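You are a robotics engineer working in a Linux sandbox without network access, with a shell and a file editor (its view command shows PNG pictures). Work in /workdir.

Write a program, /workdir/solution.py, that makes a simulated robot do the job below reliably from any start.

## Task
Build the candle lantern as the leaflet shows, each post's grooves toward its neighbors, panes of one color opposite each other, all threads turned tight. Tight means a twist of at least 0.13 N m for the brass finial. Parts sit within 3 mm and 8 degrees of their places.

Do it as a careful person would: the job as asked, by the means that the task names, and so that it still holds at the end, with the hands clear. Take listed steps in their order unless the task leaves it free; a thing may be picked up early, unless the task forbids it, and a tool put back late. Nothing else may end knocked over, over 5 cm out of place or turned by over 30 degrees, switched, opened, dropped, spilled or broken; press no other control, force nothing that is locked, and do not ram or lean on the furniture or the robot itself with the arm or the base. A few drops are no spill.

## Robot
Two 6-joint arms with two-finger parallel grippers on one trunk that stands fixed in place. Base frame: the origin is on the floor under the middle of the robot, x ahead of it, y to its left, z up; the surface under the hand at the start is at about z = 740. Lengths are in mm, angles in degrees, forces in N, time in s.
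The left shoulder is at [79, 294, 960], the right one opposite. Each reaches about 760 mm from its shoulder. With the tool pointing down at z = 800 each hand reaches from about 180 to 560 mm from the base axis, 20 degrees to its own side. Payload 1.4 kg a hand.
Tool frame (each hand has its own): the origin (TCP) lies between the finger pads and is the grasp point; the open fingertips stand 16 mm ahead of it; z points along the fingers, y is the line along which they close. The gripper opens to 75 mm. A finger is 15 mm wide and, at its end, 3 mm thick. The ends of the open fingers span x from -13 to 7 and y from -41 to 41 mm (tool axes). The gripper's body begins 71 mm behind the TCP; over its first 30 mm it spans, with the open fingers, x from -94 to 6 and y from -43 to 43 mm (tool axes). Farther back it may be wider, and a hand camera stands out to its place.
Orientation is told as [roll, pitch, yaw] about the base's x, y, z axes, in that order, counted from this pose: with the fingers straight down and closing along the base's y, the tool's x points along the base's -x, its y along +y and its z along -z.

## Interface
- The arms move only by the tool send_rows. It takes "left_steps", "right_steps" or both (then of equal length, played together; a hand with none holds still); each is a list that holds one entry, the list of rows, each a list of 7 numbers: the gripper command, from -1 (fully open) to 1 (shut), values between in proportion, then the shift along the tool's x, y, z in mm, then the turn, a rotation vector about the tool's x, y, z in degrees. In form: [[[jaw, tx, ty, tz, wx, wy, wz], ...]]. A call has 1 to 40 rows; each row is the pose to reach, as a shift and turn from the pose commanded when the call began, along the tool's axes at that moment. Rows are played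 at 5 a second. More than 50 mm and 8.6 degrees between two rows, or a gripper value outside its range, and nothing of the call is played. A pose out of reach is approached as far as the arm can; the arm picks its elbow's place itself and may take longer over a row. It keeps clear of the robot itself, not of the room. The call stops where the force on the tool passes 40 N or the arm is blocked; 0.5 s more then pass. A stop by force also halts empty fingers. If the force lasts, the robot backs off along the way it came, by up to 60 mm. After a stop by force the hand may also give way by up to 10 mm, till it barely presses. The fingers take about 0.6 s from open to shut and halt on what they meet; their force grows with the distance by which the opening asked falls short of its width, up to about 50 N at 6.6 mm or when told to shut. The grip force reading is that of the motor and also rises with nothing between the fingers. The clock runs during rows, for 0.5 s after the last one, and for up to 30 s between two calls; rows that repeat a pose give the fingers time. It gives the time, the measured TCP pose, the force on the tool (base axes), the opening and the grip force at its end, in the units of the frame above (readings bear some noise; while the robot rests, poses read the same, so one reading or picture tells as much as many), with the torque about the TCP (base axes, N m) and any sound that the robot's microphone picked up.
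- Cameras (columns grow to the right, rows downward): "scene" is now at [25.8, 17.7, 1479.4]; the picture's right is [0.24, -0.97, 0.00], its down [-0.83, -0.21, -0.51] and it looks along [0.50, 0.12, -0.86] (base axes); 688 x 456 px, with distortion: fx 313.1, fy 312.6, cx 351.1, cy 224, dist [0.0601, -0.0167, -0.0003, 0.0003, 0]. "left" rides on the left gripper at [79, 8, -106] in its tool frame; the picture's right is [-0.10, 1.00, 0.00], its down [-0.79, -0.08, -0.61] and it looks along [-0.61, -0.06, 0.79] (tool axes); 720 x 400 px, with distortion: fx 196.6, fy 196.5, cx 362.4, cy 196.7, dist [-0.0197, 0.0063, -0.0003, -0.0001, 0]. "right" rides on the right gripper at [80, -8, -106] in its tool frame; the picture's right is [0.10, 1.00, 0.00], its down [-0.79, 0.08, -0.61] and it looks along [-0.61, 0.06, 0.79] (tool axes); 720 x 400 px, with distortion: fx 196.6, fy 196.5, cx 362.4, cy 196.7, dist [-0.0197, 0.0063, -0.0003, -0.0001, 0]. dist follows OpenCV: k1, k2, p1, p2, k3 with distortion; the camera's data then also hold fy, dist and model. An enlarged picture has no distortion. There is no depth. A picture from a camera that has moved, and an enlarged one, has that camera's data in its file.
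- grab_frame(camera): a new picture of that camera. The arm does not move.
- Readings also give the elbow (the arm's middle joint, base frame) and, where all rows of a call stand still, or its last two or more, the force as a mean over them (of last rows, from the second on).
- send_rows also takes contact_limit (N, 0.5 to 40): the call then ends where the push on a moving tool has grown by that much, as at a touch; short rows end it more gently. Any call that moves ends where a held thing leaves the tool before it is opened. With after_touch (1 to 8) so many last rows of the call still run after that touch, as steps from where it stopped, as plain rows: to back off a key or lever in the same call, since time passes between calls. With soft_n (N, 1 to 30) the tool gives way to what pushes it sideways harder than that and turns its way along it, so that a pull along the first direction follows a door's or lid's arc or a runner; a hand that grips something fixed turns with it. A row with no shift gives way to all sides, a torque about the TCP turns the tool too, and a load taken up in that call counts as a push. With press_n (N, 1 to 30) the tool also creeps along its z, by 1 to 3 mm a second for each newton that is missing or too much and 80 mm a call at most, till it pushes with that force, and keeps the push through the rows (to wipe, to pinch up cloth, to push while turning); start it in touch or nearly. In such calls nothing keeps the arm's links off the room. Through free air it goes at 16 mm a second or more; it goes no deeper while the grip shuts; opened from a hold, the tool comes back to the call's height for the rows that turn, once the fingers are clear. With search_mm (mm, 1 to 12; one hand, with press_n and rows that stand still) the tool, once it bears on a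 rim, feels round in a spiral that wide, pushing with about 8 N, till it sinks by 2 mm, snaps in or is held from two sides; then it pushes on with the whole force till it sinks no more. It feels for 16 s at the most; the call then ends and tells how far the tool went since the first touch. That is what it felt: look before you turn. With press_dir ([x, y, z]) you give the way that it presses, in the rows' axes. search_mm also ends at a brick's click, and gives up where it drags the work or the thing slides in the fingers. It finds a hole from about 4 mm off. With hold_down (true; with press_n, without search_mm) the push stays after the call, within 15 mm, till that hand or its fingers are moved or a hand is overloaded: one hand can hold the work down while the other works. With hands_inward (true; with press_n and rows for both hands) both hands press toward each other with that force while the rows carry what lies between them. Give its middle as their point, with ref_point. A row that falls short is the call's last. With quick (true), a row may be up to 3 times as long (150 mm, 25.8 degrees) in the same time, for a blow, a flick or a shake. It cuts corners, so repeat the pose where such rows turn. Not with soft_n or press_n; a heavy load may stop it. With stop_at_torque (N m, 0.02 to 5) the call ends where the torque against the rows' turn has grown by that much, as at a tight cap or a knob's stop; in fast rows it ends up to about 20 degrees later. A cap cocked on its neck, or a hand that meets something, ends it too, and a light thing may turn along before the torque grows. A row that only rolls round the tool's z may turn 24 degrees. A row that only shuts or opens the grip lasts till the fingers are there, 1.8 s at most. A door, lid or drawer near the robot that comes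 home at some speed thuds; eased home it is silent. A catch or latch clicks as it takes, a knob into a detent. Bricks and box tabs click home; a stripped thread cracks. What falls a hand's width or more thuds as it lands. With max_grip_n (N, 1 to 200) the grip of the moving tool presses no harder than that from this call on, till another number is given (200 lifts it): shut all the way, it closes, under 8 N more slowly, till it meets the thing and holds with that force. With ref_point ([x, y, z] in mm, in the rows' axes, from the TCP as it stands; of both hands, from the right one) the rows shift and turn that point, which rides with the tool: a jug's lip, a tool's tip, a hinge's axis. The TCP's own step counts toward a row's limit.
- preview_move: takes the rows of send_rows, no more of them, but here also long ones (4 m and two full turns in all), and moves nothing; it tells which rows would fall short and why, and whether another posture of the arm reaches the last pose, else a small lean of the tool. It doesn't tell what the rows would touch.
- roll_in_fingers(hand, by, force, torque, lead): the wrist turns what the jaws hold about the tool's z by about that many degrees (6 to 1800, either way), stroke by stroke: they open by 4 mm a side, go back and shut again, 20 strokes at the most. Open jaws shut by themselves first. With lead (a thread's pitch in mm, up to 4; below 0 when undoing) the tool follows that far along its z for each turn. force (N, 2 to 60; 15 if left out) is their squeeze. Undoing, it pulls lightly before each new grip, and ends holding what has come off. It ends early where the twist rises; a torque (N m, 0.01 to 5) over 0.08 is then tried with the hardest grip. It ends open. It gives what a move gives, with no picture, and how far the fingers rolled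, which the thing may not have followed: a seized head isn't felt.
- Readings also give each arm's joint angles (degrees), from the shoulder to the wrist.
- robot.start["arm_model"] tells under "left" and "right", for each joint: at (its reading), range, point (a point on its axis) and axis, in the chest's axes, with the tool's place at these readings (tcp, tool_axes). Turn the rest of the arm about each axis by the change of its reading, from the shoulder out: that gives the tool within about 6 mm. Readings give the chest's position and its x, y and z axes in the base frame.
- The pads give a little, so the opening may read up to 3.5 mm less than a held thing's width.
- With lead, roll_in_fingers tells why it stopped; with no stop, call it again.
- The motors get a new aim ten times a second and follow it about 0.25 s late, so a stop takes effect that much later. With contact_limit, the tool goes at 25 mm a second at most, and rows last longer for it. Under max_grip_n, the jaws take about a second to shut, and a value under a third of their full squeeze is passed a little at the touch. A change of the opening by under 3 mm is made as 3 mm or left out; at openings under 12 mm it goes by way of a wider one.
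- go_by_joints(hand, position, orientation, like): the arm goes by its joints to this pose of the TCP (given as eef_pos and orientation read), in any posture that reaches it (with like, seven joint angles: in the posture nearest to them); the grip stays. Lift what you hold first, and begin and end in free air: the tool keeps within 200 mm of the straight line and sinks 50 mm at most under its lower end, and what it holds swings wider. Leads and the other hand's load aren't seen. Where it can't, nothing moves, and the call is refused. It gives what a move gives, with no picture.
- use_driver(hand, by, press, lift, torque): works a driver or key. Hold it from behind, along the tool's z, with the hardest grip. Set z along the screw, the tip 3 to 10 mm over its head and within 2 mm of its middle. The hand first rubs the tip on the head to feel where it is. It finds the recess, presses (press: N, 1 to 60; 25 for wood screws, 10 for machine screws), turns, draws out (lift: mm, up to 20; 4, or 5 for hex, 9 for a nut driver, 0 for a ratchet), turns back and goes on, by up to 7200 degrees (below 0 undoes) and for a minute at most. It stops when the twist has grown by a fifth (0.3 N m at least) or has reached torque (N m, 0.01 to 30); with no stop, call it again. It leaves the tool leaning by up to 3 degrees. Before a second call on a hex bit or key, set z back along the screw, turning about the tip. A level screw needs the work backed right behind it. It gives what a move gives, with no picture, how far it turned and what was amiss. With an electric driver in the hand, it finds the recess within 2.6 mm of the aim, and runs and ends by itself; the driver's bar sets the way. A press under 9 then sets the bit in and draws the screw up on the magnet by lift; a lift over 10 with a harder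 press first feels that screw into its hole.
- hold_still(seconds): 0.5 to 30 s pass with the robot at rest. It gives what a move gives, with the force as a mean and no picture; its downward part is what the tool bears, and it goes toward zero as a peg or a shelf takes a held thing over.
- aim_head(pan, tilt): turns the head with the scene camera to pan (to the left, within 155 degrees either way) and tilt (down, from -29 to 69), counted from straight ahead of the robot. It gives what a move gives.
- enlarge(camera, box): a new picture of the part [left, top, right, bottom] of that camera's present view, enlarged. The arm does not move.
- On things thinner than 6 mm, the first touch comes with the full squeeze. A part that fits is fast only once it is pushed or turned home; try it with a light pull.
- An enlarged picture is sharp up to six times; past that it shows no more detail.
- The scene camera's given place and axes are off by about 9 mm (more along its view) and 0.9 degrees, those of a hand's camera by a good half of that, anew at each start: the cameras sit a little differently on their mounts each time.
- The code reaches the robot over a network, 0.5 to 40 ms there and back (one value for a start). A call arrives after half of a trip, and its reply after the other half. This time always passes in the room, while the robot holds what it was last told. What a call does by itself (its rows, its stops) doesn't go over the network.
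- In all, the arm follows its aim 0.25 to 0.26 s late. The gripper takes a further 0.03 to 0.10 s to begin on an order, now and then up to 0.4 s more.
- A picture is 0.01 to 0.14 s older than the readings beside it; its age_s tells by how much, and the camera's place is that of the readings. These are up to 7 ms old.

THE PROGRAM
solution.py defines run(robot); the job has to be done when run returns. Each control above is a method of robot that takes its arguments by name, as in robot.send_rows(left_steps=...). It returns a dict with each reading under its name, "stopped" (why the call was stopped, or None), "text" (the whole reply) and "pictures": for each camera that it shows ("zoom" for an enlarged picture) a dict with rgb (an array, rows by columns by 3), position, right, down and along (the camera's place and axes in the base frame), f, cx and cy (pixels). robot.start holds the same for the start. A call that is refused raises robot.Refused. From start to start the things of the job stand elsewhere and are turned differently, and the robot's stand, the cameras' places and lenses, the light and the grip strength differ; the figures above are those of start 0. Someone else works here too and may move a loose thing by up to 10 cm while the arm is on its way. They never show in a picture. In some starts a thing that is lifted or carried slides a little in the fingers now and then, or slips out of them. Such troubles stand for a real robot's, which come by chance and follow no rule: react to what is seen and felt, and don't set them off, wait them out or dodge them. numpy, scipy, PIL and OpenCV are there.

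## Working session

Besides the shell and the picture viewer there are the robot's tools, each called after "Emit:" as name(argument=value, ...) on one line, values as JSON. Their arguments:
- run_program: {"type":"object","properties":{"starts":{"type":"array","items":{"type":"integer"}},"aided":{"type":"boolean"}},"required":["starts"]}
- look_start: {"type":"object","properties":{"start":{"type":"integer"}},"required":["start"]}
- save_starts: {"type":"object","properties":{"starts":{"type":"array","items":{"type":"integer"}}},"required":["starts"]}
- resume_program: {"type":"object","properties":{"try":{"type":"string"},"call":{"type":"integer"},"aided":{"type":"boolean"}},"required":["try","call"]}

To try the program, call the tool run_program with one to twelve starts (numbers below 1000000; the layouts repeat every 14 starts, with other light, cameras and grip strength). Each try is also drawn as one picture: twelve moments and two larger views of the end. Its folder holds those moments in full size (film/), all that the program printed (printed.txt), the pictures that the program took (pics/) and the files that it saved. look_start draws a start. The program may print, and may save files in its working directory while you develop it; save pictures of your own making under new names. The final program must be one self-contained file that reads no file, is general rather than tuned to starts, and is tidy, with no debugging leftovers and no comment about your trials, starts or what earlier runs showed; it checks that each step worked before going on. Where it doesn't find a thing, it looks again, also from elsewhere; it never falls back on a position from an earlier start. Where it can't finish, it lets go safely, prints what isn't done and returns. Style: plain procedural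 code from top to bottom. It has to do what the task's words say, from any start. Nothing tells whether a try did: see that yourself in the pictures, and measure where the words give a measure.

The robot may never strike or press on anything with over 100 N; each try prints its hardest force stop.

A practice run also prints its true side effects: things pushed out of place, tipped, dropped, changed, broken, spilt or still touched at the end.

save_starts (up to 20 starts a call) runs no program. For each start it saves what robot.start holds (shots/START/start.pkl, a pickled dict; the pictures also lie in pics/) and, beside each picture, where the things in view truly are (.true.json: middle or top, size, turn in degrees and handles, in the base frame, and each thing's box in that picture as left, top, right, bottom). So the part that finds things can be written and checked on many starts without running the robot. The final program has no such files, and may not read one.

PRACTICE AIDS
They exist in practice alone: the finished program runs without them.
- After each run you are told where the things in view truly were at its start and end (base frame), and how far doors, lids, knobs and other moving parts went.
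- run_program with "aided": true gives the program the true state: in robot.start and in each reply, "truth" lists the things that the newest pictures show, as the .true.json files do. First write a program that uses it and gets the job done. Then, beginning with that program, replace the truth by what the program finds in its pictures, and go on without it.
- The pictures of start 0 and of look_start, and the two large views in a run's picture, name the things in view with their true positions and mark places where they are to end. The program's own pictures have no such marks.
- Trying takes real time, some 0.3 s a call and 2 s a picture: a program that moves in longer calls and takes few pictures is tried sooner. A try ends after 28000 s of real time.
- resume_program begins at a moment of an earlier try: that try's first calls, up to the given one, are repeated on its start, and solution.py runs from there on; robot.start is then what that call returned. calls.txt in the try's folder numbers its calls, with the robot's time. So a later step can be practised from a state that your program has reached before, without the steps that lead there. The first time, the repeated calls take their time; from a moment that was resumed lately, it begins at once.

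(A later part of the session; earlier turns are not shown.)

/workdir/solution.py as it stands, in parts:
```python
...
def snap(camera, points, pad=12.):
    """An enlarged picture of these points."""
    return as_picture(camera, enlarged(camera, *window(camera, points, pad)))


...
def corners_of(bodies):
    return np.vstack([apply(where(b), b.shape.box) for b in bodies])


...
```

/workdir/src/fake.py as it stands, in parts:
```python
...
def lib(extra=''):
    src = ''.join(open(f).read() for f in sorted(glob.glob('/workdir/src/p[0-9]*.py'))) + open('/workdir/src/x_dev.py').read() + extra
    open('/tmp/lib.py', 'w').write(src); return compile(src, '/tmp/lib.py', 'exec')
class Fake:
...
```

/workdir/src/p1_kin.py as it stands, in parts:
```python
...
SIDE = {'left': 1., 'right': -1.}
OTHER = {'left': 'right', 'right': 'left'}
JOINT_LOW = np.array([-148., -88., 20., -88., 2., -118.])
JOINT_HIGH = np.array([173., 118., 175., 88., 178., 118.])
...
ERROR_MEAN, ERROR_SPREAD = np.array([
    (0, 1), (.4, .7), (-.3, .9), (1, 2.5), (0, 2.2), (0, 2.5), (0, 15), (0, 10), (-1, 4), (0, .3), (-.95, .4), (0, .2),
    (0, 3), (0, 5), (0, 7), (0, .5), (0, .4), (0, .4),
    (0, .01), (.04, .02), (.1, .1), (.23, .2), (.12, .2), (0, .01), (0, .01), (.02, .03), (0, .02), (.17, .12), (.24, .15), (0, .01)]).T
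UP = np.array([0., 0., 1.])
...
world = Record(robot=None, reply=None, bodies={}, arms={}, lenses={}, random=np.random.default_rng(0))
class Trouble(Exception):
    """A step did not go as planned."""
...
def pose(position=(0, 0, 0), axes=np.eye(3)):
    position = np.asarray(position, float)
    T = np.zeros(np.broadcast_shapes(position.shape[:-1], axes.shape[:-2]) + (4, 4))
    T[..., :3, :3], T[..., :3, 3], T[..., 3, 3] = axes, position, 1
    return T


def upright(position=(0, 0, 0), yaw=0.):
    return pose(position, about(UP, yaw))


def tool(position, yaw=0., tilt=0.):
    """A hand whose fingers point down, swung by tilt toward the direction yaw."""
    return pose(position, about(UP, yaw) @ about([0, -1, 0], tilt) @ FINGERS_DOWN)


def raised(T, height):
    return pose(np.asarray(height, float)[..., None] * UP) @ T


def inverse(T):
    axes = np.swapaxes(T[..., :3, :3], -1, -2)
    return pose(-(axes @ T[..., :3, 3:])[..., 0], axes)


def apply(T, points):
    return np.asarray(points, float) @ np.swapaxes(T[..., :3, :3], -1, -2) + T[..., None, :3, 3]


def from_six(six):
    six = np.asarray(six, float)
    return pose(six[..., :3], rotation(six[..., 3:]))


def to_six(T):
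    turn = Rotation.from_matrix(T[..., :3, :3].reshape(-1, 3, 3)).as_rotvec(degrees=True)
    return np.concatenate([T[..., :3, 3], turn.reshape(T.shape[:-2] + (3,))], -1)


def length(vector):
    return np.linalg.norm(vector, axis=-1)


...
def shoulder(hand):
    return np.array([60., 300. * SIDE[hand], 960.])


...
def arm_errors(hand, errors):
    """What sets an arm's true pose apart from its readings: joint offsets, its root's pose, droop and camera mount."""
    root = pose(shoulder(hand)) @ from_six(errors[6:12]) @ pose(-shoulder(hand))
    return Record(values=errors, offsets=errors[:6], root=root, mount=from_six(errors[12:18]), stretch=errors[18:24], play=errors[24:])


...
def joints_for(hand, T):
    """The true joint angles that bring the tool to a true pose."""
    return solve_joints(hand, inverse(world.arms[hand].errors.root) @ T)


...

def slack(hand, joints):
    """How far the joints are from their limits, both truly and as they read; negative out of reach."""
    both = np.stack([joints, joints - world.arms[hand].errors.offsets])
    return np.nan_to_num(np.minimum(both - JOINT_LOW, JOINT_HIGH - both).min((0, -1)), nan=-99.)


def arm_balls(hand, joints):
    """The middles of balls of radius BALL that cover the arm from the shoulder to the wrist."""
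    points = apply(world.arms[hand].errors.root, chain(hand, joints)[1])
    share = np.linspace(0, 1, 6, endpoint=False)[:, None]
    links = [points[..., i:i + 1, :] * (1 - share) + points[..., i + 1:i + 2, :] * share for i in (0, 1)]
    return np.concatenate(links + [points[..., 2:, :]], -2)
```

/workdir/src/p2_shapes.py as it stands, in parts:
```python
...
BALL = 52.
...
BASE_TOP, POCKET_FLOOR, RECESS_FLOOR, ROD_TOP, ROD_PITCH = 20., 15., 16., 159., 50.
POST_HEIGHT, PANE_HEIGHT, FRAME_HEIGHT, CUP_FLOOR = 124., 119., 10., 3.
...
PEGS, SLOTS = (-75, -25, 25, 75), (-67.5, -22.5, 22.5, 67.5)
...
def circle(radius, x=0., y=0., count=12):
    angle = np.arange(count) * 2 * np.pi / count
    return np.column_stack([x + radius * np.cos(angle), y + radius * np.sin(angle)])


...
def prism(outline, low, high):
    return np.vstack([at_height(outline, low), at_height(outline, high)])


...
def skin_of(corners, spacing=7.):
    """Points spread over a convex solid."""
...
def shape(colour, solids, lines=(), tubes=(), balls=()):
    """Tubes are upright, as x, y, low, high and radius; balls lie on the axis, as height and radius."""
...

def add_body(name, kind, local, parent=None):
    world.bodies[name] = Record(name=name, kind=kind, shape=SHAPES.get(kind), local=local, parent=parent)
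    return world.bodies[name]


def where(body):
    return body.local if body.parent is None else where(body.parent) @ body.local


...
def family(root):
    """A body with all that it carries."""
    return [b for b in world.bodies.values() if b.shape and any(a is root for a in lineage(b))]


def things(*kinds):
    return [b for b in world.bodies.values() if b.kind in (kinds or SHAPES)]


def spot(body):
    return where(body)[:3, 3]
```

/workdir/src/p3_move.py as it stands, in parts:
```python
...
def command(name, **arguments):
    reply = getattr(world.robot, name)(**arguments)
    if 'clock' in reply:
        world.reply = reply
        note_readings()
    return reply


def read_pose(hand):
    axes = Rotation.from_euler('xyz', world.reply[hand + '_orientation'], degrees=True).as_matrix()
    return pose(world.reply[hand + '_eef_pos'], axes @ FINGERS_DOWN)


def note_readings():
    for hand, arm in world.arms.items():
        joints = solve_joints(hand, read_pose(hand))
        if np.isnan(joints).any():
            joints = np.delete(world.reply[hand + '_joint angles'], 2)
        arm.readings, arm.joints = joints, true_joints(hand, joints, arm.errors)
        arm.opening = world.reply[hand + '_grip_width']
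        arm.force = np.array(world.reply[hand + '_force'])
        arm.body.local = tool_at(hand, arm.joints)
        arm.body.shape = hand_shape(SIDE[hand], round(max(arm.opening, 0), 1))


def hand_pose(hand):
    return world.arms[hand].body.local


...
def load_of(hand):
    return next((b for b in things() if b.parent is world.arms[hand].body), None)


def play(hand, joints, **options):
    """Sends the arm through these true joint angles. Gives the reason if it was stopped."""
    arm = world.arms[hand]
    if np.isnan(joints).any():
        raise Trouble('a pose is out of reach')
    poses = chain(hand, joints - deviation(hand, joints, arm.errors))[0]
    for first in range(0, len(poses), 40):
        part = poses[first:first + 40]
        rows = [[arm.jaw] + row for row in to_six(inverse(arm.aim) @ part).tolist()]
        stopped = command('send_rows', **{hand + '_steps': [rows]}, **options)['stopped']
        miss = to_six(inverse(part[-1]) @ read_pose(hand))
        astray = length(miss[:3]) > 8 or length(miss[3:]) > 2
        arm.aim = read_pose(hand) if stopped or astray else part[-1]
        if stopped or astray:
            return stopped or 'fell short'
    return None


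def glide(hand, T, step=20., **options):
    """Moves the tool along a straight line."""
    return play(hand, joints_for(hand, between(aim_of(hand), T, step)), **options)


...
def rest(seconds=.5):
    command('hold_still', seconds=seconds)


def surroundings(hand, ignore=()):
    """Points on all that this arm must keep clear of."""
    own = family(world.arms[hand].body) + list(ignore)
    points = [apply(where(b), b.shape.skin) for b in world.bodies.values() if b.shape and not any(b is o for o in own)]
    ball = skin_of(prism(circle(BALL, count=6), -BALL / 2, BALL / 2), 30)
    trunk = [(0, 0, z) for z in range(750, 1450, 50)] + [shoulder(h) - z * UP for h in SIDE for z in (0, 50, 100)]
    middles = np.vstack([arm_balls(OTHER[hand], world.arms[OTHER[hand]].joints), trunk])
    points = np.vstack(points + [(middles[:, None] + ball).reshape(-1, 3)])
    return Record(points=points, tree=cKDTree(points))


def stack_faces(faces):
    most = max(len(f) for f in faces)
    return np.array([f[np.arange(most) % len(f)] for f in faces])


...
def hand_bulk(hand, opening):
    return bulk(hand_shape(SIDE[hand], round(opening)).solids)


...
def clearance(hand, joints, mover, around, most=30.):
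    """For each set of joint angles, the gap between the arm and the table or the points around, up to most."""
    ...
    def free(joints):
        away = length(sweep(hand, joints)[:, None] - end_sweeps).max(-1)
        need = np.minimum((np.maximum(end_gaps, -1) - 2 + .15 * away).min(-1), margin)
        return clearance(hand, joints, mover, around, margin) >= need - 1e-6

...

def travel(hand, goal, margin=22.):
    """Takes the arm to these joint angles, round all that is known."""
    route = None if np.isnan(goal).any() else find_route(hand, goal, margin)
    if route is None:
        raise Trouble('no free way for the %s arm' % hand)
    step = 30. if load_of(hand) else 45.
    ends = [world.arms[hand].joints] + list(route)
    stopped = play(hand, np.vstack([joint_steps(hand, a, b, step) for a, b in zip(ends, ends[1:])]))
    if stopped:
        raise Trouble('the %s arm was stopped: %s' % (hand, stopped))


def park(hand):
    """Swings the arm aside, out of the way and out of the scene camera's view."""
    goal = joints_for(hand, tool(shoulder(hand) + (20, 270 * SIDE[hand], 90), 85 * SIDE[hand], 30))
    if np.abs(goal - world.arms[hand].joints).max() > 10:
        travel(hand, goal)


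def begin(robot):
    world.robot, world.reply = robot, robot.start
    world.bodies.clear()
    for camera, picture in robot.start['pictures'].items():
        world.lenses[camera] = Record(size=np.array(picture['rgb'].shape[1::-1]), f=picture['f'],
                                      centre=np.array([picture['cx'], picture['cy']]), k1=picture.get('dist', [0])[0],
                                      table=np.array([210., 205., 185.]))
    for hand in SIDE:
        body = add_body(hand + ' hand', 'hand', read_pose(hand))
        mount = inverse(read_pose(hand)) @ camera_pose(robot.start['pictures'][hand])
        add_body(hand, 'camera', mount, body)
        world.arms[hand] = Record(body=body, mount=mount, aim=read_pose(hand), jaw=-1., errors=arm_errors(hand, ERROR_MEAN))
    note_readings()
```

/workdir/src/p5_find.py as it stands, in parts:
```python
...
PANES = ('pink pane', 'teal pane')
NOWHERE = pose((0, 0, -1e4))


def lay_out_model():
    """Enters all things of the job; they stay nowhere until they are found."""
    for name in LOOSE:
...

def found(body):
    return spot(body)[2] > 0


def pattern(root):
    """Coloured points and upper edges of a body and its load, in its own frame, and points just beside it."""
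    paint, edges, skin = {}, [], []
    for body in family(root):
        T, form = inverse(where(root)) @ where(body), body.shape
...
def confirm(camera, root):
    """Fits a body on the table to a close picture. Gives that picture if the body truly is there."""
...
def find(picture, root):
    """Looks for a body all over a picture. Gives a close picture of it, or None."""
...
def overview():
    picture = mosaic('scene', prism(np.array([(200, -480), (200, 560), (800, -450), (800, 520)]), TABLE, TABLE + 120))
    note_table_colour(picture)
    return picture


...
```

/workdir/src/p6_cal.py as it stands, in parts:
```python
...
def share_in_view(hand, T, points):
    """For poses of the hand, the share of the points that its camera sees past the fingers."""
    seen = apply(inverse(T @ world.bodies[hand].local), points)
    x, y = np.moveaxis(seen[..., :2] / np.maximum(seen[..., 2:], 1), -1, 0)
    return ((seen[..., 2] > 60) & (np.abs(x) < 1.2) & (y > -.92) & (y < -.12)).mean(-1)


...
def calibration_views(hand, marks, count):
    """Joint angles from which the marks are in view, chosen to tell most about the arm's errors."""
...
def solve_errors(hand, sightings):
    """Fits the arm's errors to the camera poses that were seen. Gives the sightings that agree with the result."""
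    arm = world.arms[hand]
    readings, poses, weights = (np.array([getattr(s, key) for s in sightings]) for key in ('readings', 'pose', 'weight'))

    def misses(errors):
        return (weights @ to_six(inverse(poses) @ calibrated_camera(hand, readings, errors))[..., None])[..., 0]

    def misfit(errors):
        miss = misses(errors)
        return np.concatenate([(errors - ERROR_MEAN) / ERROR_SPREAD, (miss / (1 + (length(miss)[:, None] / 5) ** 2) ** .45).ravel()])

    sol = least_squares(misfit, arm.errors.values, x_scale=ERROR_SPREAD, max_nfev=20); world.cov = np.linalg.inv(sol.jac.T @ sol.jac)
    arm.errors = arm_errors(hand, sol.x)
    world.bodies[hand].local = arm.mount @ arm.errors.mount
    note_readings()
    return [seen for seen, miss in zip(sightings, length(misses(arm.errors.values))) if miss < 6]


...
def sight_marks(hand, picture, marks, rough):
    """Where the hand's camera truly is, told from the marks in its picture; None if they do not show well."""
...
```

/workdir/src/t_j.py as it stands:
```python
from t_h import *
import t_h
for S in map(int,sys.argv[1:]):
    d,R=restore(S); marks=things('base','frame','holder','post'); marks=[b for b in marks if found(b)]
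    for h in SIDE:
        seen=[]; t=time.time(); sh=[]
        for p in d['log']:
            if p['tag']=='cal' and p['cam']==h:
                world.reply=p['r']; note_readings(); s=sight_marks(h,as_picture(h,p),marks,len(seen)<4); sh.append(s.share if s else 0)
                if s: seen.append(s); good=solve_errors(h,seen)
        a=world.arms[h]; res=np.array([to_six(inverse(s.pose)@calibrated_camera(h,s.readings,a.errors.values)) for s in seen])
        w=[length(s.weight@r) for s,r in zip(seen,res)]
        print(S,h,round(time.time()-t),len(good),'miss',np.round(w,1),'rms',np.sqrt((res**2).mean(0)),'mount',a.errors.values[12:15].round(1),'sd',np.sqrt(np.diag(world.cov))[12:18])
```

```bash
cd /workdir/src
python3 - <<'E'
s=open('p3_move.py').read()
s=s.replace("round(max(arm.opening, 0), 1))","round(max(arm.opening, 0)))")
s=s.replace("b.parent is world.arms[hand].body), None)","b.parent is world.arms[hand].grip), None)")
old=s[s.index("        stopped = command('send_rows'"):s.index("def glide")]
s=s.replace(old,'''        stopped = command('send_rows', **{hand + '_steps': [rows]}, **options)['stopped']
        if not stopped and astray(hand, part[-1]):
            rest()
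            stopped = 'it fell short' if astray(hand, part[-1]) else None
        arm.aim = read_pose(hand) if stopped else part[-1]
        if stopped:
            return stopped
    return None


''')
s=s.replace('''def play(hand''','''def astray(hand, aim):
    miss = to_six(inverse(aim) @ read_pose(hand))
    return length(miss[:3]) > 10 or length(miss[3:]) > 3


def play(hand''')
s=s.replace('''    route = None if np.isnan(goal).any()''','''    forget_drift(hand)
    route = None if np.isnan(goal).any()''')
s=s.replace('''def travel(hand''','''def forget_drift(hand):
    """Drops the correction that the last look made to the arm's pose: it holds only near there."""
    arm = world.arms[hand]
    arm.errors = arm_errors(hand, arm.errors.values)
    note_readings()


def travel(hand''')
s=s.replace("world.arms[hand] = Record(body=body, mount=mount, aim=read_pose(hand), jaw=-1., errors","world.arms[hand] = Record(body=body, grip=add_body(hand + ' grip', 'grip', pose(), body), mount=mount,\n                                  aim=read_pose(hand), jaw=-1., errors")
s=s.replace("for b in world.bodies.values() if b.shape and not any(b is o for o in own)]","for b in world.bodies.values()\n              if b.shape and found(b) and not any(b is o for o in own)]")
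open('p3_move.py','w').write(s)
s=open('p5_find.py').read()
s=s.replace('''def found(body):
    return spot(body)[2] > 0


''','').replace("NOWHERE = pose((0, 0, -1e4))\n","")
s+='''def resurvey():
    """With both arms aside, checks that the loose things are where the model has them, and seeks those that are not."""
    for hand in SIDE:
        park(hand)
    rest()
    lost = []
    for root in [b for b in things() if b.parent is None]:
        if not found(root) or not confirm('scene', root):
            root.local = NOWHERE
            lost.append(root)
    picture = overview() if lost else None
    for root in lost:
        find(picture, root)


'''
open('p5_find.py','w').write(s)
s=open('p2_shapes.py').read()
s=s.rstrip('\n')+'''


def found(body):
    return spot(body)[2] > 0


'''
s=s.replace('''
def add_body(''','''
NOWHERE = pose((0, 0, -1e4))


def add_body(''')
open('p2_shapes.py','w').write(s)
s=open('p1_kin.py').read()
old=s[s.index("def slack("):s.index("def arm_balls")]
s=s.replace(old,'''def slack(hand, joints):
    """How far the joints are from their limits and the wrist from the shoulder's axis; negative out of reach."""
    both = np.stack([joints, joints - world.arms[hand].errors.offsets])
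    upper, fore, pitch = np.moveaxis(np.radians(np.cumsum(joints[..., 1:4], -1)), -1, 0)
    wrist = 20 + 264 * np.sin(upper) + 245 * np.sin(fore) - 60 * np.cos(fore) + 74 * np.sin(pitch)
    return np.nan_to_num(np.minimum(np.minimum(both - JOINT_LOW, JOINT_HIGH - both).min((0, -1)), (wrist - 90) / 4), nan=-99.)


''')
open('p1_kin.py','w').write(s)
s=open('p6_cal.py').read()
s=s.replace('''    sol = least_squares(misfit, arm.errors.values, x_scale=ERROR_SPREAD, max_nfev=20); world.cov = np.linalg.inv(sol.jac.T @ sol.jac)
    arm.errors = arm_errors(hand, sol.x)''','''    arm.errors = arm_errors(hand, least_squares(misfit, arm.errors.values, x_scale=ERROR_SPREAD, max_nfev=20).x)''')
s+='''def calibrate(hand):
    """Learns the arm's errors from pictures of the large parts, taken in many postures."""
    sightings, agreeing = [], []
    for count in (9, 5, 5, 5):
        roots = [b for b in things('base', 'frame', 'holder') if found(b)]
        for joints in calibration_views(hand, roots, count):
            try:
                travel(hand, joints, 45)
            except Trouble:
                continue
            rest()
            shown = [b for root in roots if share_in_view(hand, hand_pose(hand), corners_of([root])) > .5 for b in family(root)]
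            rough = len(agreeing) < 4
            seen = shown and sight_marks(hand, snap(hand, corners_of(shown), 35 if rough else 20), shown, rough)
            if seen:
                sightings.append(seen)
                agreeing = solve_errors(hand, sightings)
        if len(agreeing) >= max(7, .7 * len(sightings)):
            park(hand)
            return
        resurvey()
    raise Trouble('the %s arm could not be calibrated' % hand)


'''
open('p6_cal.py','w').write(s)
E
cat > p7_plan.py <<'E'
# ---------------------------------------------------------------- planning a grip

def pinches(points, yaws, tilts, low):
    """Poses of the tool in a body's frame that pinch it at these points, with the fingertips no lower than low."""
    grasps = []
    for point in points:
        for tilt in tilts:
            slant = np.radians(abs(tilt))
            depth = np.clip(16 - (point[2] - low - 5.5 * np.sin(slant)) / np.cos(slant), 3, 14)
            grasps.append(tool(point, np.asarray(yaws, float), tilt) @ pose((0, 0, -depth)))
    return np.concatenate(grasps)


def four_ways(grasps):
    return np.concatenate([upright(yaw=yaw) @ grasps for yaw in range(0, 360, 90)])


def handling(grasps, width, opening, force, tilt):
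    return Record(grasps=grasps, width=width, opening=opening, force=force, tilt=tilt)


ALL_ROUND = np.arange(0, 360, 15.)
HANDLING = {
    'base': handling(four_ways(pinches([(ROD_PITCH, ROD_PITCH, 118)], (135, -45), range(-20, 50, 10), 0)), 4.5, 30, 200, 15),
    'rack': handling(pinches([(x, y, 21) for x in (-46, 0, 46) for y in SLOTS], (0, 180), range(-10, 55, 10), 11), 24, 38, 200, 30),
    'cup': handling(pinches([(0, 0, 13)], ALL_ROUND, range(0, 55, 5), 6.5), 49.6, 64, 20, 20),
    'candle': handling(pinches([(0, 0, 54)], ALL_ROUND, range(0, 65, 10), 0), 40, 56, 20, 20),
    'post': handling(pinches([(0, 0, POST_HEIGHT - 13)], (0, 90, 180, 270), range(-15, 70, 5), 0), 20, 34, 35, 20),
    'frame': handling(four_ways(pinches([(x, 54, 7) for x in (-15, 0, 15)], (0, 180), range(-10, 55, 10), 2), ), 32, 48, 45, 10),
    'finial': handling(pinches([(0, 0, 7.5)], ALL_ROUND, range(0, 55, 5), 2), 21.4, 38, 20, 15),
}
for kind in PANES:
    HANDLING[kind] = handling(pinches([(x, 0, PANE_HEIGHT - 12) for x in (-18, 0, 18)], (0, 180), range(-30, 65, 5), 0), 5, 24, 35, 15)


def targets(parent, poses, entry=0., costs=0., direct=False):
    """Poses in a parent, one of which a body is to take.

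    It has to be lowered the last entry mm. Direct: it is not carried there, but lifted by entry and moved straight.
    """
    poses = np.reshape(poses, (-1, 4, 4))
    return Record(parent=parent, poses=poses, entry=entry, costs=np.zeros(len(poses)) + costs, direct=direct)


def in_room(parent, local):
    return local if parent is None else where(parent) @ local


def holder_of(body):
    return next((hand for hand in SIDE if load_of(hand) is body), None)


def grasp_of(hand):
    return inverse(where(load_of(hand))) @ hand_pose(hand)


def hover_height(body, grasp):
    """How far over its grasp the open hand is clear of a body and of any rod in it."""
    top = body.shape.box[-1, 2] + 20 * (body.parent is world.bodies['base'] and body.kind != 'finial')
    return np.minimum(top - grasp[..., 2, 3], 45) + 32


def lift_height(body):
    """How far a body has to rise until it is free."""
    if body.parent is world.bodies['base']:
        return ENTRY[body.kind] + 12
    return 36.


ENTRY = {'cup': BASE_TOP - RECESS_FLOOR, 'candle': 18 - CUP_FLOOR, 'post': ROD_TOP - POCKET_FLOOR, 'pink pane': PANE_HEIGHT,
         'teal pane': PANE_HEIGHT, 'frame': ROD_TOP - POCKET_FLOOR - POST_HEIGHT, 'finial': 4.5}


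def column(T, height):
    """Poses from T up to this height above it."""
    return raised(T[..., None, :, :], np.asarray(height, float)[..., None] * np.array([0, .1, .3, .6, 1]))


def strain(hand, paths):
    """A cost for paths that come near the arm's limits, infinite beyond them."""
    least = slack(hand, joints_for(hand, paths)).min(-1)
    return np.where(least > 4, (np.maximum(24 - least, 0) / 12) ** 2, np.inf)


def choose(body, goal, hands=SIDE):
    """The best hand, grasp and target for a body; None if there is no way."""
    held, how, start = holder_of(body), HANDLING[body.kind], where(body)
    ends, best = in_room(goal.parent, goal.poses), None
    for hand in [held] if held else hands:
        grasps = grasp_of(hand)[None] if held else how.grasps
        hover = hover_height(body, grasps)
        picks = column(start @ grasps, hover if goal.direct else np.maximum(hover, lift_height(body)))
        costs = np.abs(np.degrees(np.arccos(np.clip(-grasps[:, 2, 2], -1, 1))) - how.tilt) / 40 + (0 if held else strain(hand, picks))
        usable = np.isfinite(costs)
        grasps, hover, picks, costs = grasps[usable], hover[usable], picks[usable], costs[usable]
        drops = column(ends @ grasps[:, None], np.maximum(hover, 0 if goal.direct else goal.entry + 10)[:, None])
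        if goal.direct:
            ways = start @ from_six(to_six(inverse(start) @ ends)[:, None] * np.linspace(0, 1, 7)[:, None])
            drops = np.concatenate([drops, raised(ways, goal.entry) @ grasps[:, None, None]], 2)
        costs = costs[:, None] + strain(hand, drops) + goal.costs
        ignored = [body] if goal.direct or body.kind != 'base' else family(body)
        mover, around, known = hand_bulk(hand, how.opening), surroundings(hand, ignored, False), {}

        def tightness(path):
            key = (path[[0, -1]].round(2) + 0.).tobytes()
            if key not in known:
                gap = clearance(hand, joints_for(hand, path), mover, around, 12).min()
                known[key] = (12 - gap) ** 2 / 40 if gap > 1 else np.inf
            return known[key]

        for g, k in zip(*np.unravel_index(np.argsort(costs, axis=None), costs.shape)):
            limit = best.cost if best else np.inf
            if costs[g, k] >= limit or len(known) > 900:
                break
            cost = costs[g, k] + (0 if held else tightness(picks[g]))
            cost += tightness(drops[g, k]) if cost < limit else 0
            if cost < limit:
                best = Record(hand=hand, grasp=grasps[g], target=goal.poses[k], cost=cost)
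    return best


E
python3 - <<'E'
s=open('/workdir/src/p3_move.py').read()
old=s[s.index("def surroundings("):s.index("def stack_faces")]
s=s.replace(old,'''def surroundings(hand, ignore=(), other_arm=True):
    """Points on all that this arm must keep clear of."""
    other = world.arms[OTHER[hand]]
    ignore = family(world.arms[hand].body) + list(ignore) + ([] if other_arm else family(other.body))
    points = [apply(where(b), b.shape.skin) for b in world.bodies.values()
              if b.shape and found(b) and not any(b is i for i in ignore)]
    ball = skin_of(prism(circle(BALL, count=6), -BALL / 2, BALL / 2), 30)
    middles = [(0, 0, z) for z in range(750, 1450, 50)] + [shoulder(h) - z * UP for h in SIDE for z in (0, 50, 100)]
    middles = np.array(middles + (list(arm_balls(OTHER[hand], other.joints)) if other_arm else []))
    points = np.vstack(points + [(middles[:, None] + ball).reshape(-1, 3)])
    return Record(points=points, tree=cKDTree(points))


''')
open('/workdir/src/p3_move.py','w').write(s)
E
cat > t_m.py <<'E'
# feasibility of sites
from fake import *
exec(lib())
R=Fake(0,globals()); begin(R)
base=add_body('base','base',upright((350,0,740)))
Q=[upright(yaw=a) for a in (0,90,180,270)]
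def best(hand,kind,local,entry,grasps=None):
    g=HANDLING[kind].grasps if grasps is None else grasps
    P=column(where(base)@local@g,entry+10); s=slack(hand,joints_for(hand,P)).min(-1); return s
for x in (300,340,380,420):
  for y in (-60,0,60):
    o='%d %4d '%(x,y)
    for yaw in (0,22,45,67):
        base.local=upright((x,y,740),yaw)
        g=pinches([(0,0,107)],(0,180),range(-15,50,5),0)
        pane=min(best('left','pink pane',q@pose((0,50,20)),119,g).max() for q in Q)
        post=min(best('right','post',q@pose((50,50,15)),144).max() for q in Q)
        tw=min(max((slack(h,joints_for(h,tool(apply(where(base)@q,[(50,50,165)])[0],np.arange(-180,180,5.),15)))>8).sum()*5 for h in SIDE) for q in Q)
        o+='| pane%3d post%3d tw%3d'%(pane,post,tw)
    print(o)
E
python3 t_m.py
```

```text
300  -60 | pane 22 post 27 tw215| pane-99 post 30 tw215| pane-99 post 32 tw215| pane 22 post 30 tw215
300    0 | pane 32 post 35 tw215| pane  5 post 36 tw220| pane -4 post 37 tw215| pane 20 post 36 tw220
300   60 | pane 35 post 40 tw215| pane 16 post 40 tw215| pane  0 post 42 tw215| pane 14 post 42 tw215
340  -60 | pane 25 post 33 tw215| pane-99 post 33 tw215| pane-99 post 35 tw220| pane 11 post 33 tw215
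340    0 | pane 35 post 39 tw220| pane  7 post 38 tw220| pane-99 post 41 tw190| pane 11 post 40 tw220
340   60 | pane 34 post 44 tw215| pane 20 post 44 tw215| pane -1 post 47 tw220| pane  7 post 47 tw215
380  -60 | pane 25 post 38 tw180| pane-99 post 40 tw195| pane-99 post 40 tw195| pane-99 post 36 tw180
380    0 | pane 33 post 42 tw210| pane  8 post 43 tw175| pane-99 post 45 tw140| pane -1 post 43 tw175
380   60 | pane 29 post 44 tw180| pane 22 post 49 tw180| pane -7 post 49 tw195| pane -1 post 48 tw200
420  -60 | pane 18 post 40 tw115| pane-99 post 42 tw150| pane-99 post 42 tw135| pane-99 post 41 tw115
420    0 | pane 25 post 46 tw160| pane  4 post 47 tw110| pane-99 post 48 tw  0| pane-99 post 46 tw100
420   60 | pane 22 post 39 tw115| pane 23 post 52 tw110| pane-99 post 55 tw135| pane-99 post 53 tw150
```

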